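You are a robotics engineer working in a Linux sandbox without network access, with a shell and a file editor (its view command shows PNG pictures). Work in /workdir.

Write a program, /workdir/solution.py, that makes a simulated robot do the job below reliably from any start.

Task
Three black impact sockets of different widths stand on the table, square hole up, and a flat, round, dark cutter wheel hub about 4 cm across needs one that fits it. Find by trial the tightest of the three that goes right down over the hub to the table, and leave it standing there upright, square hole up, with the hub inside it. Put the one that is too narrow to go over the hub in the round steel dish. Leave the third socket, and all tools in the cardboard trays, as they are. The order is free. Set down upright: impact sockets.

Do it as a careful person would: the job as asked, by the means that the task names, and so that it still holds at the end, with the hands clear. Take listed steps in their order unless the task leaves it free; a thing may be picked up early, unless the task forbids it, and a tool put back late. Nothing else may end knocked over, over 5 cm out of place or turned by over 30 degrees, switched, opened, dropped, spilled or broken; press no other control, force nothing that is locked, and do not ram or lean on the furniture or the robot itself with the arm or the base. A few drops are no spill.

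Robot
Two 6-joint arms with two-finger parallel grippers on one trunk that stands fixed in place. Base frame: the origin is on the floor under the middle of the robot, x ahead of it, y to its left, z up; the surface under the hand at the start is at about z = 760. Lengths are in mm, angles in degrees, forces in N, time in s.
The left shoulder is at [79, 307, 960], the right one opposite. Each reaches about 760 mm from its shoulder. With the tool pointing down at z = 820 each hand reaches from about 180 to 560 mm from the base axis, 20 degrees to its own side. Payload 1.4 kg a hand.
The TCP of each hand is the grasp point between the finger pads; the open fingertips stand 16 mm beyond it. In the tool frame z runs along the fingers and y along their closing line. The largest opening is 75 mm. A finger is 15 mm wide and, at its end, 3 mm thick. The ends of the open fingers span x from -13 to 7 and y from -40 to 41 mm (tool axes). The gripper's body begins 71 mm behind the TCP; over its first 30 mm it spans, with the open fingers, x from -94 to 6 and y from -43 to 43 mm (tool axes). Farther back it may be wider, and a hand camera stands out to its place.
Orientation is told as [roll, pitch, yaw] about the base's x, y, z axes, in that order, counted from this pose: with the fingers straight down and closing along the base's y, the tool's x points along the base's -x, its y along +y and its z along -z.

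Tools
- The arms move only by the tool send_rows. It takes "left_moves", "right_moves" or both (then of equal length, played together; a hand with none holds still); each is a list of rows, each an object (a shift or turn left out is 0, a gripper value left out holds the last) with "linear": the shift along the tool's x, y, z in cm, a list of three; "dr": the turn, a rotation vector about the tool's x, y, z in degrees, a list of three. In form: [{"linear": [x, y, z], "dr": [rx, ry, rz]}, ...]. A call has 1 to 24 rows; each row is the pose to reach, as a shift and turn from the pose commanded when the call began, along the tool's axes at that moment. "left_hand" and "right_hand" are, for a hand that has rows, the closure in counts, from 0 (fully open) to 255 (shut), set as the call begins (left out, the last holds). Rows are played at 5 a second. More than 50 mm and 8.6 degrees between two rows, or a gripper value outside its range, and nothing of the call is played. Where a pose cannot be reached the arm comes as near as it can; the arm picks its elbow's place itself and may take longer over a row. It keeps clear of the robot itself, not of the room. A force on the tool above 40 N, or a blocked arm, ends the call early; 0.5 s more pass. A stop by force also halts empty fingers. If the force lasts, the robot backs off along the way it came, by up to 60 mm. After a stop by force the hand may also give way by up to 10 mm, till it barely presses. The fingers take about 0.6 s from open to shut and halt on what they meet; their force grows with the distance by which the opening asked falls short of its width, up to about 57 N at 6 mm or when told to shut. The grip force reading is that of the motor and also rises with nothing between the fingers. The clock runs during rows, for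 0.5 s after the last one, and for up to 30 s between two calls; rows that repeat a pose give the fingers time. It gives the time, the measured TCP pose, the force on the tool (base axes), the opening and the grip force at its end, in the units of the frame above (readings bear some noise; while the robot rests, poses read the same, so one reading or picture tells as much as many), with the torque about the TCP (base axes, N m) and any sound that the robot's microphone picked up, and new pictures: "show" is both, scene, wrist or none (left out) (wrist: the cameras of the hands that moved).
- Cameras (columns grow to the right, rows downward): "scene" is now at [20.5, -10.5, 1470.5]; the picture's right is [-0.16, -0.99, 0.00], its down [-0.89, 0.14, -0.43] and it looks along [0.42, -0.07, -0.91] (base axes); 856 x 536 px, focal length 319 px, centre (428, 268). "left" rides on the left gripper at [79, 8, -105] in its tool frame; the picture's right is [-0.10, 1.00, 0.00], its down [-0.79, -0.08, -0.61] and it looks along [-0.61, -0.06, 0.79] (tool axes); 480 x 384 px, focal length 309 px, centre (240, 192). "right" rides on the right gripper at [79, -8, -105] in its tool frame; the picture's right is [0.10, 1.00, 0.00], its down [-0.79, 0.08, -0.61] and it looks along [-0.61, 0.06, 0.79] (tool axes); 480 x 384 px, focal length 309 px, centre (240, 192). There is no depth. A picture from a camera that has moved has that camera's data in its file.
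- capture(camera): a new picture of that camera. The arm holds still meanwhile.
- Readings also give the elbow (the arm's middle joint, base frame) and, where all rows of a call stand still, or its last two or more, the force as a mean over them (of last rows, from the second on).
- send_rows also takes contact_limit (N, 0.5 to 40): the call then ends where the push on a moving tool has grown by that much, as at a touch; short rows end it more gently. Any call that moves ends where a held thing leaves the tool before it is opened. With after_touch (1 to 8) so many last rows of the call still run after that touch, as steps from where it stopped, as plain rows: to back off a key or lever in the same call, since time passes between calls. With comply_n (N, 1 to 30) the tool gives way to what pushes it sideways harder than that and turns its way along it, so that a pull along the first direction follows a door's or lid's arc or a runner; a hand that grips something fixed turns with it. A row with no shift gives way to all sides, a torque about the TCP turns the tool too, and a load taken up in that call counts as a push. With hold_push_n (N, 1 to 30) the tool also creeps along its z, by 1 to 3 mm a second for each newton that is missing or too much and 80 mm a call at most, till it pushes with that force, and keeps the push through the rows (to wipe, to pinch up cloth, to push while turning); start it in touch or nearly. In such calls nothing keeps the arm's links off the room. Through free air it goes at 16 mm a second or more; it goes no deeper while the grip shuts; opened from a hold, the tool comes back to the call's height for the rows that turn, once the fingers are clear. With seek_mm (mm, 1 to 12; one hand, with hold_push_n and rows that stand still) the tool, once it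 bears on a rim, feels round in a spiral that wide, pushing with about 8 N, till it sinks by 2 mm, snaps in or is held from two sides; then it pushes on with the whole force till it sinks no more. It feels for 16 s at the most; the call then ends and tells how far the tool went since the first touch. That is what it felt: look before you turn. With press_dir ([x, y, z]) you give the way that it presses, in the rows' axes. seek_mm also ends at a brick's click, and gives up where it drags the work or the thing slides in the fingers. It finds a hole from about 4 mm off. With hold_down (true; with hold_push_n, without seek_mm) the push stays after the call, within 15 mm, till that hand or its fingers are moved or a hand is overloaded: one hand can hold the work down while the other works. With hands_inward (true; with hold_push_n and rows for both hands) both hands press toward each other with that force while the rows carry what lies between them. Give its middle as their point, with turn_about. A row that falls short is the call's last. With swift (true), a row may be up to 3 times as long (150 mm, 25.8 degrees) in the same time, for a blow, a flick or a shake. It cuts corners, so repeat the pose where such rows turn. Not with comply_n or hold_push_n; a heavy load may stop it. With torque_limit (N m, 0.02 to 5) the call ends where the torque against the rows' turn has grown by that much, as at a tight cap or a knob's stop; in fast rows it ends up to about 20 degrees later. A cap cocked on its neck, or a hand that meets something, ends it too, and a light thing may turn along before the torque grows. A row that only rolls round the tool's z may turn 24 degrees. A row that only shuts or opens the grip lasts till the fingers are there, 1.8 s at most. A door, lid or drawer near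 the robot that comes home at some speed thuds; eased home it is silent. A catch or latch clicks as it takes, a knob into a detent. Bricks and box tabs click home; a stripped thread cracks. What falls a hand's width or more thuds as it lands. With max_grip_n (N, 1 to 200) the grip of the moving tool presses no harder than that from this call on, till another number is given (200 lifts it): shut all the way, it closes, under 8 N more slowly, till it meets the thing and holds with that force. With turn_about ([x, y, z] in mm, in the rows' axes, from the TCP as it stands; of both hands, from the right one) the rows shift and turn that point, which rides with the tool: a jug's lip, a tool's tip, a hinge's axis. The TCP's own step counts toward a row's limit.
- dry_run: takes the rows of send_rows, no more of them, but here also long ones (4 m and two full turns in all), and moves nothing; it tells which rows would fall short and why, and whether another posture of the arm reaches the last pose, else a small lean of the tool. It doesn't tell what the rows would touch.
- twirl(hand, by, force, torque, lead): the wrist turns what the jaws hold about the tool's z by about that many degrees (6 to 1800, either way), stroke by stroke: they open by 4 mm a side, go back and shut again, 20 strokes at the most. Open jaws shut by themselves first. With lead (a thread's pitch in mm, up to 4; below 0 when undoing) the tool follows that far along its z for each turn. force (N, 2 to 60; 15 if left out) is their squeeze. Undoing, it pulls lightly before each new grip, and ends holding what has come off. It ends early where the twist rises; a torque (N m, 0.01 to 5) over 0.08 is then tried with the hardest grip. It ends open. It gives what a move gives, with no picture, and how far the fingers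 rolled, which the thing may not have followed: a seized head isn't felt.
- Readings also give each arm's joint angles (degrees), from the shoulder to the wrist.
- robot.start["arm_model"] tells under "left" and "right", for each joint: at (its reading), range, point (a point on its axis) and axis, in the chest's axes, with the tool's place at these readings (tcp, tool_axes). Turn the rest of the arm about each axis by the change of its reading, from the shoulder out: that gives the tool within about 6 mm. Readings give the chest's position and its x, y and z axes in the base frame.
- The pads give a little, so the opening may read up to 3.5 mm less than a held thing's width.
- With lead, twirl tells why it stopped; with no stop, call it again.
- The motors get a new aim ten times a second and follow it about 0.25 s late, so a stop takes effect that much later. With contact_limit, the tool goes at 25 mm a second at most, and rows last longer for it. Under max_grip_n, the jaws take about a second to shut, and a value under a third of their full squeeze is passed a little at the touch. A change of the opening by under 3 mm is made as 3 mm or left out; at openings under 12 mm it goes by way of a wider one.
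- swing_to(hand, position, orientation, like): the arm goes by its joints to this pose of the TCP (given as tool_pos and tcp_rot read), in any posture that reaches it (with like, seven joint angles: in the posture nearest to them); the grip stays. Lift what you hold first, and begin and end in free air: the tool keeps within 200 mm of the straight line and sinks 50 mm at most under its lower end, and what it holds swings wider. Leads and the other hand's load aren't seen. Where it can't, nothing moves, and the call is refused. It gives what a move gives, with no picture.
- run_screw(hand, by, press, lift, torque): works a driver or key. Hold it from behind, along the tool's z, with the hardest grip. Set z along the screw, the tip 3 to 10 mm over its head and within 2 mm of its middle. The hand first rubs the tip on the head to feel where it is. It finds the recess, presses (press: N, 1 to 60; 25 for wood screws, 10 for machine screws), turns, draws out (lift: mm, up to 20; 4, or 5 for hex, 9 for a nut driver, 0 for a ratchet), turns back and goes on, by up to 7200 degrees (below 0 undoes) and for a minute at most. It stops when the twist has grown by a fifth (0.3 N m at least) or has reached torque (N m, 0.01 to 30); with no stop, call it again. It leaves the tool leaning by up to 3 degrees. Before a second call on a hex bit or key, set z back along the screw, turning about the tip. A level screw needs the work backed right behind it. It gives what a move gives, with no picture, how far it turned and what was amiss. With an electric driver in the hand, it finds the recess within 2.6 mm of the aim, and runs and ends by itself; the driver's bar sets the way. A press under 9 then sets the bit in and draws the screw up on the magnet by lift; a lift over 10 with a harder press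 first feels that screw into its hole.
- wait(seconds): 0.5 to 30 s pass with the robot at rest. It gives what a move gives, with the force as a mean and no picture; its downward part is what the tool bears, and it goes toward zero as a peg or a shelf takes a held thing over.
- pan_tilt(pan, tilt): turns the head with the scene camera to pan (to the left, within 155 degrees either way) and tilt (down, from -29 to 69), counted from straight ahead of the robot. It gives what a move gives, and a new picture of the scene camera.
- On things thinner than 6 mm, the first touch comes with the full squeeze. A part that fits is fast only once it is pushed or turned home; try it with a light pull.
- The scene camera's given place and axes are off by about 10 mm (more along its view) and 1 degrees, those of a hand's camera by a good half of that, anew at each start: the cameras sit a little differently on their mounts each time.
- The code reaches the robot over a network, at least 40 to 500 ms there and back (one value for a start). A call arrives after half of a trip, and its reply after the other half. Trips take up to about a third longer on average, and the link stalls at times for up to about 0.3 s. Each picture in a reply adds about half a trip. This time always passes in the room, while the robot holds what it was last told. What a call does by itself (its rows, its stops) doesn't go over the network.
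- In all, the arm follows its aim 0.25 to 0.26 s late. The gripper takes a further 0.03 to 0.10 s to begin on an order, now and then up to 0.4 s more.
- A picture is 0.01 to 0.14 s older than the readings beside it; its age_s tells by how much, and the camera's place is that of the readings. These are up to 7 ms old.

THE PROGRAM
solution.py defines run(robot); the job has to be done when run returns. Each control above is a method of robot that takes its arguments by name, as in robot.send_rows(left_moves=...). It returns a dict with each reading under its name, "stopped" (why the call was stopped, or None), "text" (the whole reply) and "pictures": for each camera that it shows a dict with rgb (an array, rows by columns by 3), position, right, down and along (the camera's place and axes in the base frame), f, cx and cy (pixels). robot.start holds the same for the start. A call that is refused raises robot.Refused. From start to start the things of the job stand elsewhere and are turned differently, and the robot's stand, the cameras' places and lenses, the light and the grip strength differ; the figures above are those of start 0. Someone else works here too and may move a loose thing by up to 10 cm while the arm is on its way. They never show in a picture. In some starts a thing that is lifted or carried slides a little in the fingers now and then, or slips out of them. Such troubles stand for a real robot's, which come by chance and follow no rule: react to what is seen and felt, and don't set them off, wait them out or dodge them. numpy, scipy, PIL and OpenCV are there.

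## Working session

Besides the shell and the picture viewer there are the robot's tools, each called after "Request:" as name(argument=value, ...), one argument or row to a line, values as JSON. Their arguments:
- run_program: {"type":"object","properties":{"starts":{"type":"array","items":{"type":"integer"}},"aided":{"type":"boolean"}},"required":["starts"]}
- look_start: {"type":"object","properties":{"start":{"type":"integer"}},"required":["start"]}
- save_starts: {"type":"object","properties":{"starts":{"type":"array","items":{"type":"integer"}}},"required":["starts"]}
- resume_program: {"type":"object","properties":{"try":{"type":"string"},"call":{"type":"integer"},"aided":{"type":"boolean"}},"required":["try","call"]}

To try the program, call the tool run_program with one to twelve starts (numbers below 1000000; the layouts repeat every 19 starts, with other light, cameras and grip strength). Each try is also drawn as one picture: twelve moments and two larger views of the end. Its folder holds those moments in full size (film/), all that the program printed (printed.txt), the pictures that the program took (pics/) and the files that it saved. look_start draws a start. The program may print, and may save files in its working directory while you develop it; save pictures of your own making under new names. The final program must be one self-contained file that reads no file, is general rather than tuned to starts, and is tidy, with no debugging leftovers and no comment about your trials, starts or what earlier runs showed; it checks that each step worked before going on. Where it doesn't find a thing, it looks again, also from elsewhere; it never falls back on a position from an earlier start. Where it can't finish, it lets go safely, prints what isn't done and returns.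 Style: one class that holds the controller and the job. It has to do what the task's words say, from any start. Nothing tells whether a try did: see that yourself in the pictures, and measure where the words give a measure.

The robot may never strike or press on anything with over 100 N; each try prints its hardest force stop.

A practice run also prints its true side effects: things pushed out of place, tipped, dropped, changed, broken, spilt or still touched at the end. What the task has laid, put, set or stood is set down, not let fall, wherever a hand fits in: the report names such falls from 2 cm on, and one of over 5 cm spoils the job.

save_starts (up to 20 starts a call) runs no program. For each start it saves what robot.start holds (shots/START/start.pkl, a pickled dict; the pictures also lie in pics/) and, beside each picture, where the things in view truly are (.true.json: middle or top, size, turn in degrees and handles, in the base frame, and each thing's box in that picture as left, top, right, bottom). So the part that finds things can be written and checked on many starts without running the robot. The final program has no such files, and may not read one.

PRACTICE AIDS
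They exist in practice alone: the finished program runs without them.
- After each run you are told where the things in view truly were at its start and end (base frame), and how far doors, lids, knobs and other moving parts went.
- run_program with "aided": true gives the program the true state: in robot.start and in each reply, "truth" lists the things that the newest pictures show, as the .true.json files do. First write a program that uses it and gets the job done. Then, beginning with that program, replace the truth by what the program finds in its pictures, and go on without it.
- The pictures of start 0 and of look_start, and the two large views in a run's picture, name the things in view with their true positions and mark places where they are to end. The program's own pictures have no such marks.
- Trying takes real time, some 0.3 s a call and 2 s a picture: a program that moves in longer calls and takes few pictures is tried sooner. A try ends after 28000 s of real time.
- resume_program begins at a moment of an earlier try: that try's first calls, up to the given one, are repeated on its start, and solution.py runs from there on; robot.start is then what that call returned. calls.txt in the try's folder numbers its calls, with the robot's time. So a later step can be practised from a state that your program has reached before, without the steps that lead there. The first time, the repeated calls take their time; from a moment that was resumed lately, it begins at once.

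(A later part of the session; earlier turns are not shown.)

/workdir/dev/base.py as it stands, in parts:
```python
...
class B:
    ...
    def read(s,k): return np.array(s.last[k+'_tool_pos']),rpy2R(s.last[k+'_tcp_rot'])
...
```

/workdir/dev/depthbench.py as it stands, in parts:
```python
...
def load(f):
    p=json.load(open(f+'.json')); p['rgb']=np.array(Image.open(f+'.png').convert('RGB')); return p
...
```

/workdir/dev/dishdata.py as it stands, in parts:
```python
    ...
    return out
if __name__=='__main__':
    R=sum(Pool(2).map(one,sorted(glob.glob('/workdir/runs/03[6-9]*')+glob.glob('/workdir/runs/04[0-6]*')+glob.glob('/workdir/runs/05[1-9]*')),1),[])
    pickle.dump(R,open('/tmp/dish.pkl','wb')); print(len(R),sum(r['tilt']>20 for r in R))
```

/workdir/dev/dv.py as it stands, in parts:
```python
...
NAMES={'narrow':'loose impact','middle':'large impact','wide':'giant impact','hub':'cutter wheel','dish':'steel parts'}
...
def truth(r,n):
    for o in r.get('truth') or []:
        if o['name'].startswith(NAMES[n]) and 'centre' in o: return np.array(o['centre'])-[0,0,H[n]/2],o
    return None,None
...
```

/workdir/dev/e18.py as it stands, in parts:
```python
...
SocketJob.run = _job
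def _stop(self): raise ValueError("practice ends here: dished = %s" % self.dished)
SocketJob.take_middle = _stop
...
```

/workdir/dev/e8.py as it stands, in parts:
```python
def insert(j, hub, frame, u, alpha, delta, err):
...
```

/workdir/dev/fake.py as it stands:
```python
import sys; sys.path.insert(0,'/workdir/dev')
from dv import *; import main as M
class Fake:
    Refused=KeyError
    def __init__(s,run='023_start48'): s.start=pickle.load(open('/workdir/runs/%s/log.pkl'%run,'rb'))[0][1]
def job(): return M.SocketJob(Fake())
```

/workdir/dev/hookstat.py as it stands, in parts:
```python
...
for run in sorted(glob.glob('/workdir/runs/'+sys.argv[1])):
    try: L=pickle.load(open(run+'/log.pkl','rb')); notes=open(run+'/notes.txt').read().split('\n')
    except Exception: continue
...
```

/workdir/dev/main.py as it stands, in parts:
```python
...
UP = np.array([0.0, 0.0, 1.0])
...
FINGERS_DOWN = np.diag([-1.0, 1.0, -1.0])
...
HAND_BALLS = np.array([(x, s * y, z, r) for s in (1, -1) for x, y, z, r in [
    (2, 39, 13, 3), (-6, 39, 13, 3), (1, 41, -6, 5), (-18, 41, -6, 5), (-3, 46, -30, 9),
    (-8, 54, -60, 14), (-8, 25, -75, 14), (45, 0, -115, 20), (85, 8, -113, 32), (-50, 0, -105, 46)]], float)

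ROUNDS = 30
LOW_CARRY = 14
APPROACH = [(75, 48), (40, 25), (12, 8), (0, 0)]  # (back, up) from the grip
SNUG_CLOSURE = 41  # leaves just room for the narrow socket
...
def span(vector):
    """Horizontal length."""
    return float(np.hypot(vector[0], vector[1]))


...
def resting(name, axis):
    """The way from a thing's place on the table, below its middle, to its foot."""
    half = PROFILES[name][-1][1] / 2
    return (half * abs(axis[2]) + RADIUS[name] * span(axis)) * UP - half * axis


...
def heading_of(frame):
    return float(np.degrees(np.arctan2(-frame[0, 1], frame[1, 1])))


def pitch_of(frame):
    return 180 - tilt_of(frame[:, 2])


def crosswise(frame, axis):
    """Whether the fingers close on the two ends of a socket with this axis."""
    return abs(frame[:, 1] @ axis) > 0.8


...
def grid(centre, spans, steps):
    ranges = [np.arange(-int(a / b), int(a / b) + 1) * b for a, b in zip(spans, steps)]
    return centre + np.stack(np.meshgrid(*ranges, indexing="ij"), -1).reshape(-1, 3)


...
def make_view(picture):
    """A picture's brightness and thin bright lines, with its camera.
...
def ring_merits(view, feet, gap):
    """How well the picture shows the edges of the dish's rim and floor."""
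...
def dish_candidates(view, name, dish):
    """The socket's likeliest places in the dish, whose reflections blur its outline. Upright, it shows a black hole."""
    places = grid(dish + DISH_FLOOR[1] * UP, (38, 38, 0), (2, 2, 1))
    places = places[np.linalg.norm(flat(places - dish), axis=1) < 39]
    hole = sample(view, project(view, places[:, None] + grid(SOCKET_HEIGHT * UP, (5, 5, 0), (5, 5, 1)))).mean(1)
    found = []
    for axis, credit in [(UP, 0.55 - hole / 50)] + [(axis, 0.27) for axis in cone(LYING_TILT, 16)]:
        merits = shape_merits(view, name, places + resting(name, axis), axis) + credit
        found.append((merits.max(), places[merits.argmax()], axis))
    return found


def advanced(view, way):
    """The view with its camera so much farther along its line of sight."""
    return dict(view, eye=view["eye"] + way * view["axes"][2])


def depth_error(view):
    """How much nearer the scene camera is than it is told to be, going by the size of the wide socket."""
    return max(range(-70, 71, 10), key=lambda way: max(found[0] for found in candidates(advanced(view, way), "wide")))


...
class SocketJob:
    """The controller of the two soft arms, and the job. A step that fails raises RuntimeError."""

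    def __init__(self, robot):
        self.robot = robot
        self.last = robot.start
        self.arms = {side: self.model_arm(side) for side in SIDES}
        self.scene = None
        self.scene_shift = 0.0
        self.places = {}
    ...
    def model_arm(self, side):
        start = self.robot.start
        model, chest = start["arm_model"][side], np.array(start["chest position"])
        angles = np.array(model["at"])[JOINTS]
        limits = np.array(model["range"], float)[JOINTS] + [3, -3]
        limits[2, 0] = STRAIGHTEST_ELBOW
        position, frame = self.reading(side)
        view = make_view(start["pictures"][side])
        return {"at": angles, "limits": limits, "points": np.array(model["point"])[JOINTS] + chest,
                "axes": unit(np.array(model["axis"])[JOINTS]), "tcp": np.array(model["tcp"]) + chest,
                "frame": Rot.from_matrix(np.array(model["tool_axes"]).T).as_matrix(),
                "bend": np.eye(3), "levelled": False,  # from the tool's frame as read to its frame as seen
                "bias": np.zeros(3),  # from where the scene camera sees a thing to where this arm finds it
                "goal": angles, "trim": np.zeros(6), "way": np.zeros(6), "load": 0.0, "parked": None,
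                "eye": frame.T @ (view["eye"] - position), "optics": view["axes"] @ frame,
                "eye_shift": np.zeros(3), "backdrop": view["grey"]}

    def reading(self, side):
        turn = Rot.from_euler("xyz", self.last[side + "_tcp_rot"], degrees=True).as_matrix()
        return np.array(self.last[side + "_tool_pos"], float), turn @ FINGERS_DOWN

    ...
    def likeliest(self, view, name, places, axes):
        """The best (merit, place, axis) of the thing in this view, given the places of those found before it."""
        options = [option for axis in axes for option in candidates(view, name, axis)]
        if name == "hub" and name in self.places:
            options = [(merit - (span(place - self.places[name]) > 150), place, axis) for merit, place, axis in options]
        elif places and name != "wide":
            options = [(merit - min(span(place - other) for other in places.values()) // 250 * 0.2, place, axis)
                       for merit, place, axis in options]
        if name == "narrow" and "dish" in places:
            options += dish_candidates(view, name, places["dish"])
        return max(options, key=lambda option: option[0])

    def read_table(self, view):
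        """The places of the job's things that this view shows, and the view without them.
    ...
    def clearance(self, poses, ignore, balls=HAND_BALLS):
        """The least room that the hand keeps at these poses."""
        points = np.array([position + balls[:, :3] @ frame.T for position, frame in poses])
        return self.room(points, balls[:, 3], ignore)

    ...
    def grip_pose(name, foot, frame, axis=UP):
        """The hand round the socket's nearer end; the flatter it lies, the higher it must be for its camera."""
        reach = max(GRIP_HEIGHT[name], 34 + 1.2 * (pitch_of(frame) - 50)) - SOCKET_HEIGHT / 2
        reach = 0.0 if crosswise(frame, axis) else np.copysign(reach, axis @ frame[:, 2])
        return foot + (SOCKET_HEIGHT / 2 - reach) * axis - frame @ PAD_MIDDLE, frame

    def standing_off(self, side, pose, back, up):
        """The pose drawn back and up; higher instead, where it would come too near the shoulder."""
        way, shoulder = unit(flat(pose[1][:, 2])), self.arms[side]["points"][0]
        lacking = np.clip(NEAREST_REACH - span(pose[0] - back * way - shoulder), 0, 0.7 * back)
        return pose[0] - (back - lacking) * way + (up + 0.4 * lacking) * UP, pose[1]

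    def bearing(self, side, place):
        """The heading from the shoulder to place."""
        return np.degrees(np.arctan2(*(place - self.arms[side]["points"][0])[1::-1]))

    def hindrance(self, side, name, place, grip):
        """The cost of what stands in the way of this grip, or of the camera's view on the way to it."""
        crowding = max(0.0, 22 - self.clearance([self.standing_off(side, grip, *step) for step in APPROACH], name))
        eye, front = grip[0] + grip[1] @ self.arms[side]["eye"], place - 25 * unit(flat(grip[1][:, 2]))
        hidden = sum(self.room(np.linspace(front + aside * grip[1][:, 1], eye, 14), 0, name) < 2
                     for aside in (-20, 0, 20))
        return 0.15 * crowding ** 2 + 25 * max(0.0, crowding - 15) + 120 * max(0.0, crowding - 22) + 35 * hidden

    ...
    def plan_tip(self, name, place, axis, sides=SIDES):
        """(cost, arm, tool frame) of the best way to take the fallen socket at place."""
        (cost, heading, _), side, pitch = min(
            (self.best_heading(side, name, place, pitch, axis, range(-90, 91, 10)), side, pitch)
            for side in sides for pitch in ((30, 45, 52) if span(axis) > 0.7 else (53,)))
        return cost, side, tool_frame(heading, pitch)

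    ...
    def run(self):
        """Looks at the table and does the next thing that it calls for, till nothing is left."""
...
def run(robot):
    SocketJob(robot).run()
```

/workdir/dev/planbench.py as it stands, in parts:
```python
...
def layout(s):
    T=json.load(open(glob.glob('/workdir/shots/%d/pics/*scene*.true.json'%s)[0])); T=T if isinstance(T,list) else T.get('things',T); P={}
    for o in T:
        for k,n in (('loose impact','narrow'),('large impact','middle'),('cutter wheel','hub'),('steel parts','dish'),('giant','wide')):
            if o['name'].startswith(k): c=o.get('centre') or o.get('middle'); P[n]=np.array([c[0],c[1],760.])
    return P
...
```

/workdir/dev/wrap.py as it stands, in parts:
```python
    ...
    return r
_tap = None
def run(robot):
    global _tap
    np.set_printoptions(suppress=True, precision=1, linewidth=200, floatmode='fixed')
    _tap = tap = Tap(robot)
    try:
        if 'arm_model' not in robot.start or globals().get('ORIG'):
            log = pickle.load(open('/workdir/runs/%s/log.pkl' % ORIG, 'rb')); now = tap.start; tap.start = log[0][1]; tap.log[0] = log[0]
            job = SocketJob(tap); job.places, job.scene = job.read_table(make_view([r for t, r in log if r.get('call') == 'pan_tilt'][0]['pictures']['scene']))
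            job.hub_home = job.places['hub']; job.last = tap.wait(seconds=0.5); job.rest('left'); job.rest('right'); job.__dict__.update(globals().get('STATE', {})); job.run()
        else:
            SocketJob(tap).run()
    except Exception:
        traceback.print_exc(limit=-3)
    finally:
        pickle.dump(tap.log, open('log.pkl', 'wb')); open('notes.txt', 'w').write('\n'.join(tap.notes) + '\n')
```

```bash
cd /workdir; python - <<'EOF'
s=open('/workdir/dev/main.py').read()
s=s.replace('0.55 - hole / 50)] + [(axis, 0.27)','0.66 - hole / 50)] + [(axis, 0.32)')
s=s.replace('''        if name == "narrow" and "dish" in places:
''','''        if name == "narrow" and "dish" in places and len(axes) == 1:
''')
open('/workdir/dev/main.py','w').write(s)
EOF
cat > dev/ringbench.py <<'EOF'
import sys; sys.path.insert(0,'/workdir/dev')
from fake import *; from multiprocessing import Pool; import os, re
from main import *
cv2.setNumThreads(1)
def raw(r,side): return Rot.from_euler('xyz',r[side+'_tcp_rot'],degrees=True).as_matrix()@FINGERS_DOWN
def one(run):
    try: L=pickle.load(open(run+'/log.pkl','rb')); N=open(run+'/notes.txt').read().split('\n')
    except Exception: return []
    T={}; TT=[]; out=[]
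    for t,r in L:
        for n in NAMES:
            p,o=truth(r,n)
            if p is not None: T[n]=(p,o.get('tilt',0))
        TT.append(dict(T))
    place=None
    for l in N:
        m=re.match(r'\s*(\d+).* survey (.*)',l)
        if m and 'narrow' in TT[int(m.group(1))]: E=eval(m.group(2)); S={n:np.array(E[n])+TT[int(m.group(1))][n][0] for n in ('narrow','dish') if n in TT[int(m.group(1))]}
        m=re.match(r'\s*(\d+).* first (\w+) narrow axis \[(.*?)\] bias \[(.*?)\]',l)
        if not m: continue
        i=int(m.group(1)); side=m.group(2); bias=np.array(m.group(4).split(),float); T=TT[i]
        if 'dish' not in T or 'narrow' not in T or len(S)<2: continue
        d=span(T['narrow'][0]-T['dish'][0])
        if d>150: continue
        nxt=[k for k in range(i+1,min(len(L),i+60)) if 'view' in L[k][1] and side in L[k][1]['pictures']]
        if not nxt: continue
        bend=raw(L[nxt[0]-1][1],side).T@L[nxt[0]][1]['pose'][1]
        pos,fr=L[i][1]['pose']; turn=raw(L[i-1][1],side)@bend@fr.T
        v=make_view(L[i][1]['pictures'][side]); w=L[i][1]['view']; v.update(eye=pos+turn@(w['eye']-pos),axes=w['axes']@turn.T)
        dish=S['dish']+bias; feet=grid(dish,(48,48,9),(2,2,3)); mer=ring_merits(v,feet,2.0); sh=feet[mer.argmax()]-dish
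        true=T['narrow'][0]-T['dish'][0]; old=S['narrow']-S['dish']
        out.append('%-13s %3d %5s d %3.0f tilt %3d old %s new %s  %2.0f -> %2.0f dz %2.0f merit %.2f'%(run[14:],i,side,d,T['narrow'][1],(old-true)[:2].round(),(old-sh-true)[:2].round(),span(old-true),span(old-sh-true),sh[2],mer.max()))
    return out
if __name__=='__main__':
    np.set_printoptions(precision=0)
    for l in sum(Pool(2).map(one,sorted(glob.glob('/workdir/runs/03[6-9]*')+glob.glob('/workdir/runs/04[0-6]*')+glob.glob('/workdir/runs/05[1-9]*')),1),[]): print(l)
EOF
OMP_NUM_THREADS=1 timeout 570 python dev/ringbench.py
```

```text
multiprocessing.pool.RemoteTraceback: 
"""
Traceback (most recent call last):
  File "/workdir/dev/ringbench.py", line 18, in one
    if m and 'narrow' in TT[int(m.group(1))]: E=eval(m.group(2)); S={n:np.array(E[n])+TT[int(m.group(1))][n][0] for n in ('narrow','dish') if n in TT[int(m.group(1))]}
                                                ~~~~^^^^^^^^^^^^
  File "<string>", line 1, in <module>
NameError: name 'nan' is not defined
"""

The above exception was the direct cause of the following exception:

Traceback (most recent call last):
  File "/workdir/dev/ringbench.py", line 36, in <module>
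    for l in sum(Pool(2).map(one,sorted(glob.glob('/workdir/runs/03[6-9]*')+glob.glob('/workdir/runs/04[0-6]*')+glob.glob('/workdir/runs/05[1-9]*')),1),[]): print(l)
                 ~~~~~~~~~~~^^^^^^^^^^^^^^^^^^^^^^^^^^^^^^^^^^^^^^^^^^^^^^^^^^^^^^^^^^^^^^^^^^^^^^^^^^^^^^^^^^^^^^^^^^^^^^^^^^^^^^^^^^^^^^^^^^^^^^^^^^^
NameError: name 'nan' is not defined
```

```bash
cd /workdir; sed -i "s/E=eval(m.group(2))/E=eval(m.group(2),{'nan':np.nan})/" dev/ringbench.py; OMP_NUM_THREADS=1 timeout 570 python dev/ringbench.py
```

```text
036_start4    129 right d   4 tilt   0 old [0. 0.] new [6. 2.]   0 ->  6 dz  3 merit 0.49
036_start8    150 right d   6 tilt   0 old [ 5. -1.] new [ 5. -1.]   5 ->  5 dz  0 merit 0.41
037_start2     66 right d 148 tilt   0 old [1. 3.] new [3. 1.]   3 ->  3 dz  6 merit 0.63
037_start21   232 right d 147 tilt  94 old [ 0. -3.] new [-2. -1.]   3 ->  2 dz  0 merit 0.54
037_start21   281 right d 147 tilt  94 old [ 1. -3.] new [9. 1.]   3 ->  9 dz  6 merit 0.60
037_start21   322 right d 147 tilt  94 old [-3. -2.] new [1. 0.]   4 ->  1 dz  3 merit 0.49
037_start21   362 right d 147 tilt  94 old [-3. -2.] new [-3.  0.]   4 ->  3 dz  0 merit 0.54
037_start21   402 right d 147 tilt  94 old [-3. -2.] new [7. 0.]   4 ->  7 dz  6 merit 0.50
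037_start21   442 right d 147 tilt  94 old [-3. -2.] new [1. 0.]   4 ->  1 dz  3 merit 0.53
037_start21   482 right d 147 tilt  94 old [-3. -2.] new [-3.  0.]   4 ->  3 dz  0 merit 0.52
037_start21   718 right d 147 tilt  94 old [ 0. -3.] new [-8. -1.]   3 ->  8 dz -3 merit 0.47
037_start21   768 right d 147 tilt  94 old [ 1. -3.] new [9. 1.]   3 ->  9 dz  6 merit 0.56
037_start21   815 right d 147 tilt  94 old [ 3. -3.] new [13.  1.]   4 -> 13 dz  9 merit 0.48
037_start21   858 right d 147 tilt  94 old [-3. -1.] new [9. 1.]   3 ->  9 dz  6 merit 0.59
037_start21   897 right d 147 tilt  94 old [-3. -2.] new [1. 0.]   4 ->  1 dz  3 merit 0.51
039_start11    87  left d 108 tilt   0 old [ 2. -4.] new [ 4. -8.]   4 ->  9 dz  3 merit 0.31
039_start11   162  left d 105 tilt   0 old [ 2. -2.] new [  8. -16.]   3 -> 18 dz  9 merit 0.35
039_start12   163 right d 108 tilt   0 old [ 2. -2.] new [32. 44.]   3 -> 54 dz -9 merit 0.40
039_start12   190 right d 108 tilt   0 old [ 2. -1.] new [12. -1.]   2 -> 12 dz  6 merit 0.57
039_start12   336 right d 108 tilt   0 old [ 2. -1.] new [ 8. -9.]   2 -> 12 dz  3 merit 0.38
039_start12   384 right d 124 tilt   0 old [ 1. -1.] new [15. -5.]   1 -> 16 dz  6 merit 0.58
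039_start4     64 right d 113 tilt   0 old [2. 0.] new [14. -2.]   2 -> 14 dz  9 merit 0.44
039_start4    284 right d 107 tilt   0 old [1. 0.] new [11. -8.]   1 -> 14 dz  6 merit 0.49
039_start4    334 right d  99 tilt   0 old [1. 0.] new [  3. -10.]   1 -> 10 dz  3 merit 0.41
039_start8     91 right d 131 tilt   0 old [2. 3.] new [ 2. -3.]   4 ->  4 dz  3 merit 0.44
040_start4     14 right d 113 tilt   0 old [2. 0.] new [ 2. -2.]   2 ->  3 dz  9 merit 0.60
042_start64    38 right d 139 tilt   0 old [-2. -1.] new [-4. -3.]   2 ->  5 dz  0 merit 0.48
052_start220   11 right d 111 tilt   0 old [ 5. -1.] new [7. 1.]   5 ->  7 dz  9 merit 0.46
052_start220   62 right d 110 tilt   0 old [ 2. -2.] new [0. 6.]   3 ->  6 dz  3 merit 0.66
053_start220   10 right d  28 tilt   0 old [ 2. -1.] new [ 2. -1.]   2 ->  2 dz  0 merit 0.45
053_start220   52 right d   5 tilt   0 old [-1.  0.] new [13.  0.]   1 -> 13 dz  6 merit 0.50
053_start220   92 right d   4 tilt   0 old [-2.  1.] new [ 8. -5.]   2 ->  9 dz  6 merit 0.47
054_start220   14 right d  28 tilt   0 old [ 0. -3.] new [-14.   3.]   3 -> 14 dz -9 merit 0.37
054_start220   64 right d  13 tilt   0 old [ 5. -3.] new [ 9. -1.]   6 ->  9 dz  6 merit 0.48
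054_start220  107 right d   4 tilt   0 old [1. 0.] new [-3.  0.]   1 ->  3 dz  0 merit 0.36
054_start220  176 right d   9 tilt   0 old [ 1. -1.] new [11. 11.]   1 -> 16 dz  9 merit 0.46
055_start79    92 right d  38 tilt  92 old [11. -4.] new [ 7. 10.]  12 -> 12 dz  9 merit 0.32
055_start79   118 right d  38 tilt  92 old [11. -4.] new [-5. -4.]  12 ->  6 dz  6 merit 0.30
055_start79   303  left d  39 tilt  94 old [-12.  46.] new [ 2. -2.]  48 ->  3 dz -6 merit 0.31
055_start79   324  left d  39 tilt  94 old [-12.  46.] new [ 8. -2.]  48 ->  8 dz  3 merit 0.40
055_start81   114 right d  34 tilt  94 old [ 5. 19.] new [ 5. -5.]  20 ->  7 dz  6 merit 0.42
055_start81   128 right d  34 tilt  94 old [ 5. 19.] new [ 1. -9.]  20 ->  9 dz  6 merit 0.42
055_start81   211 right d  36 tilt  94 old [-38.  18.] new [0. 6.]  42 ->  6 dz  6 merit 0.34
055_start81   271 right d  31 tilt  94 old [ 3. 26.] new [1. 0.]  26 ->  1 dz -3 merit 0.35
055_start81   288 right d  31 tilt  94 old [ 3. 26.] new [ 1. -8.]  26 ->  8 dz  6 merit 0.37
055_start81   374 right d  36 tilt  94 old [-39.  24.] new [ 7. -2.]  46 ->  7 dz  6 merit 0.51
055_start81   416 right d  36 tilt  94 old [-39.  24.] new [ 3. -2.]  46 ->  4 dz  3 merit 0.45
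055_start81   435 right d  36 tilt  94 old [-39.  24.] new [-1.  2.]  46 ->  2 dz  3 merit 0.34
055_start81   480 right d  38 tilt  92 old [-41.  25.] new [ 5. -3.]  48 ->  6 dz  0 merit 0.43
055_start82   128 right d  33 tilt  92 old [-8. 35.] new [ 0. -1.]  36 ->  1 dz -6 merit 0.36
055_start82   185 right d  24 tilt  92 old [17.  7.] new [-1. -1.]  18 ->  1 dz -3 merit 0.39
055_start82   207 right d  24 tilt  92 old [17.  7.] new [-1. -5.]  18 ->  5 dz -6 merit 0.36
055_start82   308 right d  25 tilt  92 old [16.  5.] new [-2.  5.]  17 ->  5 dz  3 merit 0.41
055_start82   334 right d  25 tilt  92 old [16.  5.] new [2. 1.]  17 ->  2 dz  0 merit 0.38
```

```bash
cd /workdir; python - <<'EOF'
s=open('/workdir/dev/wrap.py').read()
a="job = SocketJob(tap); job.places, job.scene = job.read_table(make_view([r for t, r in log if r.get('call') == 'pan_tilt'][0]['pictures']['scene']))"
assert a in s
s=s.replace(a,"job = SocketJob(tap); v = make_view([r for t, r in log if r.get('call') == 'pan_tilt'][0]['pictures']['scene']); job.scene_shift = depth_error(v); job.places, job.scene = job.read_table(advanced(v, job.scene_shift))")
s=s.replace("log = pickle.load(open('/workdir/runs/%s/log.pkl' % ORIG, 'rb'));","log = pickle.load(open('/workdir/runs/%s/log.pkl' % _orig(robot), 'rb'));")
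s=s.replace("_tap = None\n","""_tap = None
def _orig(robot):
    import os
    return ORIG if isinstance(ORIG, str) else ORIG[min(ORIG, key=lambda k: abs(k - robot.start['t']))]
""")
s=s.replace("    except Exception:\n        traceback","    except StopIteration as e:\n        print(e)\n    except Exception:\n        traceback")
open('/workdir/dev/wrap.py','w').write(s)
open('/workdir/dev/e19.py','w').write('''def _stop(self): raise StopIteration("practice ends here: dished = %s" % self.dished)
SocketJob.take_middle = _stop
ROUNDS = 20
''')
s=open('/workdir/dev/e18.py').read().replace('raise ValueError','raise StopIteration'); open('/workdir/dev/e18.py','w').write(s)
EOF
for s in 79 81 82; do grep -n -B1 -A0 -m3 "pan_tilt" runs/055_start$s/calls.txt | tr '\n' ' '; echo; done
(cat dev/main.py dev/wrap.py dev/e19.py; echo "ORIG={80:'055_start79',104.4:'055_start81',99.8:'055_start82'}; STATE={'too_narrow':True}") > solution.py; python -c "import solution"
```

```text
10-10 8.9 s swing_to 11:11 10.1 s pan_tilt -- 81-81 78.9 s capture 82:82 80.0 s pan_tilt -- 147-147 152.3 s swing_to 148:148 153.4 s pan_tilt 
10-10 8.6 s swing_to 11:11 9.8 s pan_tilt -- 31-31 35.7 s swing_to 32:32 36.8 s pan_tilt -- 106-106 103.3 s capture 107:107 104.4 s pan_tilt 
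11-11 9.9 s swing_to 12:12 11.2 s pan_tilt -- 34-34 38.2 s swing_to 35:35 39.3 s pan_tilt -- 101-101 98.6 s capture 102:102 99.8 s pan_tilt 
```

Request:
resume_program(
  try="055_start79",
  call=82,
  aided=true,
)

```text
start 79: the program ran to its end; ended at 503 s after 393 calls; force stops 0; side effects: none; picture: runs/056_start79/film.png
truly, at the start (base frame, mm): large impact socket middle [540.0, 220.0, 788.0], turned -90.0 degrees; cutter wheel hub middle [500.0, 100.0, 767.0], turned -90.0 degrees; loose impact socket middle [560.0, 0.0, 788.0], turned -90.0 degrees; dish top [510.0, -150.0, 774.0], turned -90.0 degrees; giant impact socket middle [500.0, 370.0, 802.0], turned -90.0 degrees; steel parts dish middle [510.0, -150.0, 781.0], turned -90.0 degrees; coin middle [630.0, -90.0, 761.0], turned -90.0 degrees; steel flat bar middle [450.0, -470.0, 764.0], turned -90.0 degrees; lot ticket middle [680.0, -180.0, 760.0], turned -90.0 degrees
truly, at the end (base frame, mm): large impact socket middle [540.0, 220.0, 788.0], turned -90.0 degrees; cutter wheel hub middle [500.0, 100.0, 767.0], turned -90.0 degrees; loose impact socket middle [513.0, -153.0, 802.0], turned -92.0 degrees; dish top [504.0, -148.0, 774.0], turned -92.0 degrees; giant impact socket middle [500.0, 370.0, 802.0], turned -90.0 degrees; steel flat bar middle [450.0, -470.0, 764.0], turned -90.0 degrees; vice jaw middle [375.0, -660.0, 830.0], slid to 0.0 (shut 0.0, open 80.0); vice screw bar middle [301.0, -660.0, 806.0], turned to 0.0 degrees (shut 0.0, open 200.0); oil sprayer trigger middle [623.0, -680.0, 985.0], turned to -0.0 degrees (shut 0.0, open 20.0); steel bench block middle [670.0, 400.0, 771.0], turned -90.0 degrees; steel parts dish middle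 [504.0, -148.0, 781.0], turned -92.0 degrees; oily rag middle [669.0, -433.0, 761.0], its own corners [[551.0, -313.0, 761.0], [550.0, -551.0, 761.0], [783.0, -556.0, 761.0], [790.0, -316.0, 761.0]], 100% lying open; oil sprayer middle [660.0, -680.0, 895.0], turned 0.0 degrees
truly, parts that move: vice jaw slides from 0 (shut) to 80 (open) mm: 0 at the start, 0 to 0 on the way, 0 at the end; oil sprayer trigger turns from 0 (shut) to 20 (open) degrees: -0 at the start, -0 to -0 on the way, -0 at the end; pliers handle turns from 0 (shut) to 32 (open) degrees: 1.2 at the start, 1.2 to 1.2 on the way, 1.2 at the end; vice screw bar turns from 0 (shut) to 200 (open) degrees: 0 at the start, 0 to 0 on the way, 0 at the end
Starting over: the fingers missed the narrow socket
Starting over: the fingers missed the narrow socket
Starting over: the narrow socket is not where it was
practice ends here: dished = True
```

Request:
resume_program(
  try="055_start81",
  call=107,
  aided=true,
)

```text
start 81: the program ran to its end; ended at 631 s after 449 calls; force stops 0; side effects: socket tipped; picture: runs/057_start81/film.png
truly, at the start (base frame, mm): large impact socket middle [490.0, 120.0, 788.0], turned -90.0 degrees; cutter wheel hub middle [450.0, 0.0, 767.0], turned -90.0 degrees; loose impact socket middle [510.0, -100.0, 788.0], turned -90.0 degrees; dish top [460.0, -250.0, 774.0], turned -90.0 degrees; giant impact socket middle [450.0, 270.0, 802.0], turned -90.0 degrees; steel parts dish middle [460.0, -250.0, 781.0], turned -90.0 degrees; coin middle [580.0, -190.0, 761.0], turned -90.0 degrees; lot ticket middle [630.0, -280.0, 760.0], turned -90.0 degrees; steel bench block middle [620.0, 300.0, 771.0], turned -90.0 degrees;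 steel flat bar middle [400.0, -570.0, 764.0], turned -90.0 degrees
truly, at the end (base frame, mm): large impact socket middle [490.0, 120.0, 788.0], turned -90.0 degrees; cutter wheel hub middle [450.0, 0.0, 767.0], turned -90.0 degrees; loose impact socket middle [484.0, -230.0, 798.0], turned 58.0 degrees; dish top [465.0, -264.0, 774.0], turned -71.0 degrees; giant impact socket middle [450.0, 270.0, 802.0], turned -90.0 degrees; steel flat bar middle [400.0, -570.0, 764.0], turned -90.0 degrees; steel parts dish middle [465.0, -264.0, 781.0], turned -71.0 degrees; vice jaw middle [325.0, -760.0, 830.0], slid to 0.0 (shut 0.0, open 80.0); steel bench block middle [620.0, 300.0, 771.0], turned -90.0 degrees; vice screw bar middle [251.0, -760.0, 806.0], turned to 0.0 degrees (shut 0.0, open 200.0); oily rag middle [619.0, -533.0, 761.0], its own corners [[501.0, -413.0, 761.0], [500.0, -651.0, 761.0], [733.0, -656.0, 761.0], [740.0, -416.0, 761.0]], 100% lying open; lot ticket middle [630.0, -280.0, 760.0], turned -90.0 degrees; chrome socket middle [700.0, 440.0, 780.0], turned -90.0 degrees; coin middle [580.0, -190.0, 761.0], turned -90.0 degrees
truly, parts that move: oil sprayer trigger turns from 0 (shut) to 20 (open) degrees: -0 at the start, -0 to -0 on the way, -0 at the end; pliers handle turns from 0 (shut) to 32 (open) degrees: 1.2 at the start, 0.8 to 1.2 on the way, 0.8 at the end; cash box key turns from 0 (shut) to 90 (open) degrees: 0 at the start, 0 to 0 on the way, 0 at the end; vice jaw slides from 0 (shut) to 80 (open) mm: 0 at the start, 0 to 0 on the way, 0 at the end; spray bottle trigger turns from 0 (shut) to 20 (open) degrees: -0 at the start, -0 to -0 on the way, -0 at the end; vice screw bar turns from 0 (shut) to 200 (open) degrees: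 0 at the start, 0 to 0 on the way, 0 at the end
Starting over: the fingers missed the narrow socket
Starting over: the fingers missed the narrow socket
Starting over: the fingers missed the narrow socket
Starting over: the narrow socket is not where it was
Starting over: the fingers missed the narrow socket
Starting over: the narrow socket is not where it was
Starting over: the narrow socket is not where it was
Starting over: the narrow socket is not where it was
Starting over: the narrow socket is not where it was
Starting over: the narrow socket is not where it was
practice ends here: dished = False
```

Request:
resume_program(
  try="055_start82",
  call=102,
  aided=true,
)

```text
start 82: the program ran to its end; ended at 643 s after 472 calls; force stops 0; side effects: socket tipped; dish was pushed out of place; picture: runs/058_start82/film.png
truly, at the start (base frame, mm): large impact socket middle [590.0, 270.0, 788.0], turned -90.0 degrees; cutter wheel hub middle [550.0, 150.0, 767.0], turned -90.0 degrees; loose impact socket middle [610.0, 50.0, 788.0], turned -90.0 degrees; dish top [560.0, -100.0, 774.0], turned -90.0 degrees; giant impact socket middle [550.0, 420.0, 802.0], turned -90.0 degrees; steel parts dish middle [560.0, -100.0, 781.0], turned -90.0 degrees
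truly, at the end (base frame, mm): large impact socket middle [590.0, 270.0, 788.0], turned -90.0 degrees; cutter wheel hub middle [550.0, 150.0, 767.0], turned -90.0 degrees; loose impact socket middle [529.0, -106.0, 798.0], turned 113.0 degrees; dish top [519.0, -78.0, 774.0], turned -123.0 degrees; giant impact socket middle [550.0, 420.0, 802.0], turned -90.0 degrees; vice jaw middle [425.0, -610.0, 830.0], slid to 0.0 (shut 0.0, open 80.0); vice screw bar middle [351.0, -610.0, 806.0], turned to 0.0 degrees (shut 0.0, open 200.0); steel flat bar middle [500.0, -420.0, 764.0], turned -90.0 degrees; oil sprayer trigger middle [673.0, -630.0, 985.0], turned to -0.0 degrees (shut 0.0, open 20.0)
truly, parts that move: oil sprayer trigger turns from 0 (shut) to 20 (open) degrees: -0 at the start, -0 to -0 on the way, -0 at the end; vice jaw slides from 0 (shut) to 80 (open) mm: 0 at the start, 0 to 0 on the way, 0 at the end; vice screw bar turns from 0 (shut) to 200 (open) degrees: 0 at the start, 0 to 0 on the way, 0 at the end
Starting over: the narrow socket is not where it was
Starting over: the fingers missed the narrow socket
Starting over: the narrow socket is not where it was
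Starting over: the narrow socket is not where it was
Starting over: the hand does not settle round the narrow socket
Starting over: the narrow socket is not where it was
Starting over: the hand does not settle round the narrow socket
Starting over: the narrow socket is not where it was
Starting over: the fingers missed the narrow socket
Starting over: the fingers missed the narrow socket
practice ends here: dished = False
```

```bash
cd /workdir; for s in 056_start79 057_start81 058_start82; do echo == $s; grep -v -E "locate|inhand| plan " runs/$s/notes.txt | sed -E "s/'wide.*'narrow/'narrow/; s/, 'hub.*//; s/RuntimeError//" | cut -c1-130 | head -30; done
```

```text
== 056_start79
  4  92.9 survey {'dish': [-5.0, -24.0, 0.0], 'narrow': [-5.0, -27.0, 4.0]
 14 103.5 first right narrow axis [31.7 94.7 -5.2] bias [  6.3  30.1 -19.5] true [ 546.0 -161.0  770.0] 92
 36 125.5 first right narrow axis [32.1 94.6 -5.2] bias [  5.6  34.2 -12.5] true [ 546.0 -161.0  770.0] 92
 51 148.1 EXC /pick/tip/grip ('the fingers missed the narrow socket')
 65 160.3 survey {'dish': [-5.0, -25.0, 0.0], 'narrow': [-5.0, -29.0, 2.0]
 77 173.6 first left narrow axis [-35.3 -93.4  -5.2] bias [ 6.0 46.3  8.9] true [ 543.0 -157.0  771.0] 94
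100 196.2 first right narrow axis [32.4 94.5 -5.2] bias [ 6.3 34.9 -7.5] true [ 543.0 -157.0  771.0] 94
115 218.3 EXC /pick/tip/grip ('the fingers missed the narrow socket')
129 230.8 survey {'dish': [-5.0, -25.0, 0.0], 'narrow': [-2.0, -27.0, 2.0]
137 240.1 first right narrow axis [41.6 90.8 -5.2] bias [19.1 18.6  3.5] true [ 535.0 -154.0  771.0] 94
153 258.3 first right narrow axis [39.0 91.9 -5.2] bias [19.3 19.0  1.5] true [ 535.0 -154.0  771.0] 94
169 275.9 gripped right head -16 axis [ -0.0 100.0   0.0] w 56.2 q3 79
191 296.6 put down [405.6  -9.8 812.8] [ 40.7  33.7 101.9  17.3  92.0   0.8]
191 296.6 picked eye [ 8.4  0.4 -0.5] bend [-1.1 -3.4  1.2] bias [ 8.2 25.8 -4.3] w 75.0 q3 102
202 306.6 survey {'dish': [-6.0, -25.0, 0.0], 'narrow': [-8.0, -22.0, 3.0]
210 320.7 EXC /pick/first_look ('the narrow socket is not where it was')
220 333.9 survey {'dish': [-6.0, -26.0, 0.0], 'narrow': [-8.0, -22.0, 3.0]
228 348.2 first left narrow axis [-62.0  78.3  -5.2] bias [ 8.2 17.0  1.4] true [433.0  17.0 757.0] 94
250 371.4 first left narrow axis [-61.8  78.5  -5.2] bias [ 9.1 17.2  2.0] true [433.0  17.0 757.0] 94
266 389.5 gripped left head -50 axis [ 74.0   0.0 -67.3] w 49.2 q3 123
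293 413.0 put down [408.0 185.4 821.4] [ 39.9  44.4  98.0  52.1 128.3 -67.8]
293 413.0 picked eye [-1.9  4.3  7.1] bend [-4.2  4.3  3.2] bias [ 5.1 13.9  6.0] w 75.0 q3 98
311 428.6 survey {'dish': [-6.0, -26.0, 0.0], 'narrow': [-12.0, -23.0, 0.0]
317 436.0 first left narrow axis [  0.0   0.0 100.0] bias [12.2 16.2  2.3] true [434.0 224.0 760.0] 0
335 452.0 gripped left head -15 axis [-68.7   0.6 -72.6] w 47.8 q3 142
335 452.0 picked eye [-1.9  4.3  7.1] bend [-1.0  3.2  1.0] bias [13.5 21.6  6.6] w 47.8 q3 142
379 488.3 stood True aim [ 509.1 -159.6  780.1] true {'middle': ([540.0, 220.0, 760.0], 0), 'narrow': ([513.0, -153.0, 774.0], 0)}
393 503.0 survey {'dish': [-6.0, -25.0, 0.0], 'narrow': [-5.0, -26.0, -0.0]
== 057_start81
  4 117.1 survey {'dish': [20.0, 10.0, 0.0], 'narrow': [27.0, 7.0, 2.0]
 12 126.4 first right narrow axis [-31.2  94.9  -5.2] bias [-22.7  -8.6  -2.6] true [ 489.0 -233.0  771.0] 94
 28 143.8 first right narrow axis [-31.9  94.6  -5.2] bias [-22.3  -8.0  -0.6] true [ 489.0 -233.0  771.0] 94
 46 168.0 EXC /pick/tip/grip ('the fingers missed the narrow socket')
 58 178.6 survey {'dish': [19.0, 11.0, 0.0], 'narrow': [-1.0, 22.0, 2.0]
 70 191.2 first left narrow axis [-54.7  83.6  -5.2] bias [ -4.3 -34.0   9.3] true [ 486.0 -227.0  771.0] 94
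 89 210.7 first right narrow axis [-60.5  79.4  -5.2] bias [  7.5 -22.9 -10.2] true [ 486.0 -227.0  771.0] 94
105 234.3 EXC /pick/tip/grip ('the fingers missed the narrow socket')
114 242.5 survey {'dish': [20.0, 12.0, 0.0], 'narrow': [21.0, 13.0, 2.0]
121 251.3 first right narrow axis [-91.2  18.4  36.5] bias [ 25.0 -38.2 -22.8] true [ 484.0 -229.0  771.0] 94
132 264.5 first right narrow axis [-75.3  65.6  -5.2] bias [-15.4 -14.9  -7.0] true [ 484.0 -229.0  771.0] 94
150 289.4 EXC /pick/tip/grip ('the fingers missed the narrow socket')
159 297.8 survey {'dish': [19.0, 12.0, 0.0], 'narrow': [19.0, 11.0, 2.0]
170 310.2 first left narrow axis [-77.8  62.7  -5.2] bias [-28.5 -29.7  10.7] true [ 483.0 -228.0  771.0] 94
188 329.2 first right narrow axis [ 75.8 -65.0  -5.2] bias [-32.8  -2.5  -1.2] true [ 483.0 -228.0  771.0] 94
192 336.3 EXC /pick/tip/grip ('the narrow socket is not where it was')
202 346.0 survey {'dish': [20.0, 12.0, 0.0], 'narrow': [20.0, 11.0, 2.0]
213 358.6 first left narrow axis [-77.6  62.8  -5.2] bias [-29.0 -31.4  11.2] true [ 483.0 -228.0  771.0] 94
231 377.5 first right narrow axis [-79.7  60.2  -5.2] bias [-16.7  -8.1 -12.6] true [ 483.0 -228.0  771.0] 94
246 400.0 EXC /pick/tip/grip ('the fingers missed the narrow socket')
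256 409.0 survey {'dish': [21.0, 12.0, 0.0], 'narrow': [20.0, 12.0, 4.0]
267 421.6 first left narrow axis [-84.9  52.5  -5.2] bias [-28.6 -33.7  10.1] true [ 484.0 -230.0  770.0] 92
284 439.6 first right narrow axis [ 80.8 -58.7  -5.2] bias [-40.8  -0.5 -11.7] true [ 484.0 -230.0  770.0] 92
288 446.7 EXC /pick/tip/grip ('the narrow socket is not where it was')
298 456.3 survey {'dish': [21.0, 12.0, 0.0], 'narrow': [20.0, 12.0, 4.0]
309 468.9 first left narrow axis [-85.2  52.0  -5.2] bias [-29.0 -33.0   9.5] true [ 484.0 -230.0  770.0] 92
327 488.0 EXC /pick/tip/first_look ('the narrow socket is not where it was')
335 499.2 survey {'dish': [21.0, 12.0, 0.0], 'narrow': [20.0, 12.0, 4.0]
346 511.3 first left narrow axis [-84.6  53.1  -5.2] bias [-27.6 -33.2  12.0] true [ 484.0 -230.0  770.0] 92
364 530.5 EXC /pick/tip/first_look ('the narrow socket is not where it was')
== 058_start82
  4 113.7 survey {'dish': [nan, nan, nan], 'narrow': [30.0, 7.0, 4.0]
 13 124.0 EXC /pick/first_look ('the narrow socket is not where it was')
 20 134.9 survey {'dish': [27.0, 8.0, 0.0], 'narrow': [29.0, 7.0, 4.0]
 30 146.2 first right narrow axis [-18.4 -98.2  -5.2] bias [-20.1  -1.0  12.1] true [ 592.0 -107.0  770.0] 92
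 50 166.9 first right narrow axis [-17.4 -98.3  -5.2] bias [-22.0  -5.5   8.3] true [ 592.0 -107.0  770.0] 92
 68 192.0 EXC /pick/tip/grip ('the fingers missed the narrow socket')
 80 202.4 survey {'dish': [25.0, 7.0, 0.0], 'narrow': [34.0, 4.0, 4.0]
 89 213.0 first right narrow axis [-29.5 -95.4  -5.2] bias [-34.3  -1.7  -1.5] true [ 574.0 -111.0  770.0] 92
105 230.8 first right narrow axis [-30.8 -95.0  -5.2] bias [-24.1  -4.1  13.3] true [ 574.0 -111.0  770.0] 92
109 237.7 EXC /pick/tip/grip ('the narrow socket is not where it was')
122 249.0 survey {'dish': [25.0, 7.0, 0.0], 'narrow': [34.0, 4.0, 4.0]
131 259.4 first right narrow axis [-30.3 -95.1  -5.2] bias [-34.9   0.2   0.3] true [ 574.0 -111.0  770.0] 92
147 277.8 first right narrow axis [-29.8 -95.3  -5.2] bias [-23.8  -4.1  11.9] true [ 574.0 -111.0  770.0] 92
151 284.5 EXC /pick/tip/grip ('the narrow socket is not where it was')
164 295.9 survey {'dish': [25.0, 7.0, 0.0], 'narrow': [34.0, 4.0, 4.0]
173 306.1 first right narrow axis [-29.5 -95.4  -5.2] bias [-34.4  -1.3  -1.0] true [ 574.0 -111.0  770.0] 92
189 323.9 first right narrow axis [-30.4 -95.1  -5.2] bias [-23.8  -4.1  12.9] true [ 574.0 -111.0  770.0] 92
220 351.4 EXC /pick/tip/grip ('the hand does not settle round the narrow socket')
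236 365.4 survey {'dish': [23.0, 4.0, 0.0], 'narrow': [32.0, 6.0, 2.0]
245 375.6 first right narrow axis [-69.6 -71.6  -5.2] bias [-29.1  -2.8   2.3] true [ 555.0 -109.0  771.0] 94
261 394.1 EXC /pick/tip/first_look ('the narrow socket is not where it was')
269 406.0 survey {'dish': [24.0, 6.0, 0.0], 'narrow': [35.0, 4.0, 2.0]
278 416.1 first right narrow axis [-69.5 -71.7  -5.2] bias [-32.0  -0.6   3.0] true [ 555.0 -109.0  771.0] 94
293 433.5 first right narrow axis [-66.1 -74.8  -5.2] bias [-28.3  -5.3  10.8] true [ 555.0 -109.0  771.0] 94
324 462.7 EXC /pick/tip/grip ('the hand does not settle round the narrow socket')
340 476.8 survey {'dish': [23.0, 7.0, 0.0], 'narrow': [25.0, 5.0, 2.0]
347 486.0 first right narrow axis [-82.4 -56.4  -5.2] bias [-27.3  -7.6   4.2] true [ 540.0 -112.0  771.0] 94
359 502.0 EXC /pick/tip/first_look ('the narrow socket is not where it was')
366 513.9 survey {'dish': [23.0, 6.0, 0.0], 'narrow': [27.0, 6.0, 2.0]
374 523.7 first right narrow axis [-83.1 -55.3  -5.2] bias [-23.5  -9.3  11.8] true [ 540.0 -112.0  771.0] 94
```

```bash
cd /workdir; python - <<'EOF'
s=open('/workdir/dev/main.py').read()
a='''        crowding = max(0.0, 22 - self.clearance([self.standing_off(side, grip, *step) for step in APPROACH], name))
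'''
assert a in s
s=s.replace(a,'''        coming = self.clearance([self.standing_off(side, grip, *step) for step in APPROACH], name)
        crowding = max(0.0, 22 - min(coming, self.clearance([grip], name, CLOSING_BALLS)))
''')
a='''
ROUNDS = 30
'''
s=s.replace(a,'''CLOSING_BALLS = np.vstack([HAND_BALLS[HAND_BALLS[:, 3] < 6] * [1, part, 1, 1] for part in (0.85, 0.7)])
'''+a)
open('/workdir/dev/main.py','w').write(s)
EOF
cat > /tmp/t11.py <<'EOF'
import sys; sys.path.insert(0,'/workdir/dev')
from fake import *; from planbench import layout; from multiprocessing import Pool
from main import *
def one(seed):
    g=np.random.default_rng(seed); s=seed%19; j=job(); j.places=P=layout(s)
    a=g.uniform(0,6.283); way=np.array([np.cos(a),np.sin(a),0]); turn=g.choice([-1,1])*g.uniform(20,90)
    axis=Rot.from_euler('z',turn,degrees=True).apply(way)*np.sin(np.radians(93))+np.cos(np.radians(93))*UP
    r=g.choice([1,1,g.uniform(0,1)])*(29+9*(abs(turn)/90)**4); p=P['narrow']=P['dish']+r*way+13.5*UP
    cost,side,fr=j.plan_tip('narrow',p,axis); gp=j.grip_pose('narrow',p+resting('narrow',axis),fr,axis)
    cl=j.clearance([j.standing_off(side,gp,*s) for s in APPROACH],'narrow'); c2=j.clearance([gp],'narrow',CLOSING_BALLS)
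    return 'L%2d r %2.0f a %3.0f turn %3.0f: cost %4.0f %s p%d o%d cross %d askew %.2f cl %.0f %.0f'%(s,r,np.degrees(a),turn,cost,side[0],pitch_of(fr)+.5,heading_of(fr)-j.bearing(side,p),crosswise(fr,axis),abs(fr[:,1]@axis),cl,c2)
for l in Pool(2).map(one,range(38)): print(l)
EOF
OMP_NUM_THREADS=1 python /tmp/t11.py
```

```text
L 0 r 29 a 229 turn  23: cost  480 r p45 o60 cross 0 askew 0.27 cl -0 4
L 1 r 28 a 184 turn  30: cost  427 r p45 o10 cross 0 askew 0.42 cl 1 5
L 2 r 34 a  94 turn -77: cost 1758 r p45 o10 cross 0 askew 0.09 cl -7 -7
L 3 r 34 a  31 turn -76: cost 1015 r p30 o20 cross 1 askew 0.99 cl -3 1
L 4 r 37 a 339 turn  88: cost 1295 r p30 o-20 cross 1 askew 0.99 cl -4 -1
L 5 r  9 a 290 turn -56: cost  200 r p45 o59 cross 0 askew 0.21 cl 7 11
L 6 r 30 a 194 turn  46: cost  791 r p45 o10 cross 0 askew 0.46 cl -2 2
L 7 r  7 a 225 turn  74: cost  279 r p52 o90 cross 0 askew 0.50 cl 9 12
L 8 r 23 a 118 turn -42: cost  730 r p52 o60 cross 0 askew 0.23 cl 1 7
L 9 r 31 a 313 turn  62: cost  932 r p30 o90 cross 1 askew 0.99 cl -2 3
L10 r 34 a 344 turn -78: cost  888 r p30 o-9 cross 1 askew 0.99 cl -2 2
L11 r 31 a  46 turn  62: cost 1358 r p30 o20 cross 1 askew 1.00 cl -5 -0
L12 r  5 a  90 turn  33: cost  178 r p45 o-60 cross 0 askew 0.06 cl 8 11
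L13 r  9 a 311 turn  77: cost  388 l p52 o-20 cross 1 askew 1.00 cl 13 13
L14 r 32 a 299 turn  69: cost 1227 r p30 o-80 cross 1 askew 1.00 cl -4 0
L15 r  1 a 249 turn  44: cost  382 r p52 o10 cross 1 askew 1.00 cl 13 13
L16 r 29 a 204 turn  27: cost  422 r p45 o20 cross 0 askew 0.32 cl 0 4
L17 r 31 a 304 turn -59: cost 1292 r p45 o90 cross 0 askew 0.37 cl -5 -3
L18 r  2 a 144 turn -40: cost  174 r p52 o-80 cross 0 askew 0.06 cl 9 12
L 0 r  2 a 151 turn -39: cost  171 r p52 o-70 cross 0 askew 0.04 cl 9 12
L 1 r 29 a 101 turn -29: cost  445 r p45 o-90 cross 0 askew 0.37 cl 0 4
L 2 r 32 a 281 turn -70: cost 1371 r p52 o50 cross 0 askew 0.42 cl -6 -5
L 3 r 29 a 132 turn  26: cost  585 r p45 o-60 cross 0 askew 0.28 cl -1 3
L 4 r 29 a 250 turn -29: cost  439 r p45 o60 cross 0 askew 0.38 cl 0 4
L 5 r 31 a 119 turn  60: cost 1086 l p52 o-30 cross 1 askew 0.99 cl -3 2
L 6 r 29 a  58 turn  35: cost  675 r p30 o39 cross 0 askew 0.49 cl 4 8
L 7 r 29 a 177 turn  25: cost  581 r p45 o0 cross 0 askew 0.37 cl -1 3
L 8 r 29 a 251 turn -28: cost  840 r p52 o60 cross 0 askew 0.25 cl -3 2
L 9 r  1 a 307 turn -74: cost  159 r p52 o30 cross 0 askew 0.06 cl 10 12
L10 r 30 a  18 turn  56: cost 1406 r p30 o-10 cross 1 askew 0.99 cl -5 -1
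L11 r 29 a  85 turn  26: cost  518 r p45 o-90 cross 0 askew 0.30 cl -1 4
L12 r 32 a 325 turn -67: cost 1258 r p30 o-20 cross 1 askew 1.00 cl -4 0
L13 r 30 a  58 turn  46: cost 1007 r p30 o60 cross 0 askew 0.40 cl -2 3
L14 r 36 a 160 turn -84: cost  574 r p30 o-30 cross 1 askew 0.99 cl 2 7
L15 r 19 a   1 turn -37: cost  490 r p45 o-39 cross 0 askew 0.10 cl 7 12
L16 r 36 a 122 turn  85: cost  587 l p45 o-10 cross 1 askew 0.99 cl 1 6
L17 r 35 a  65 turn -83: cost  865 r p30 o60 cross 1 askew 0.99 cl -1 2
L18 r 29 a 253 turn  25: cost  605 r p45 o79 cross 0 askew 0.26 cl -1 3
```

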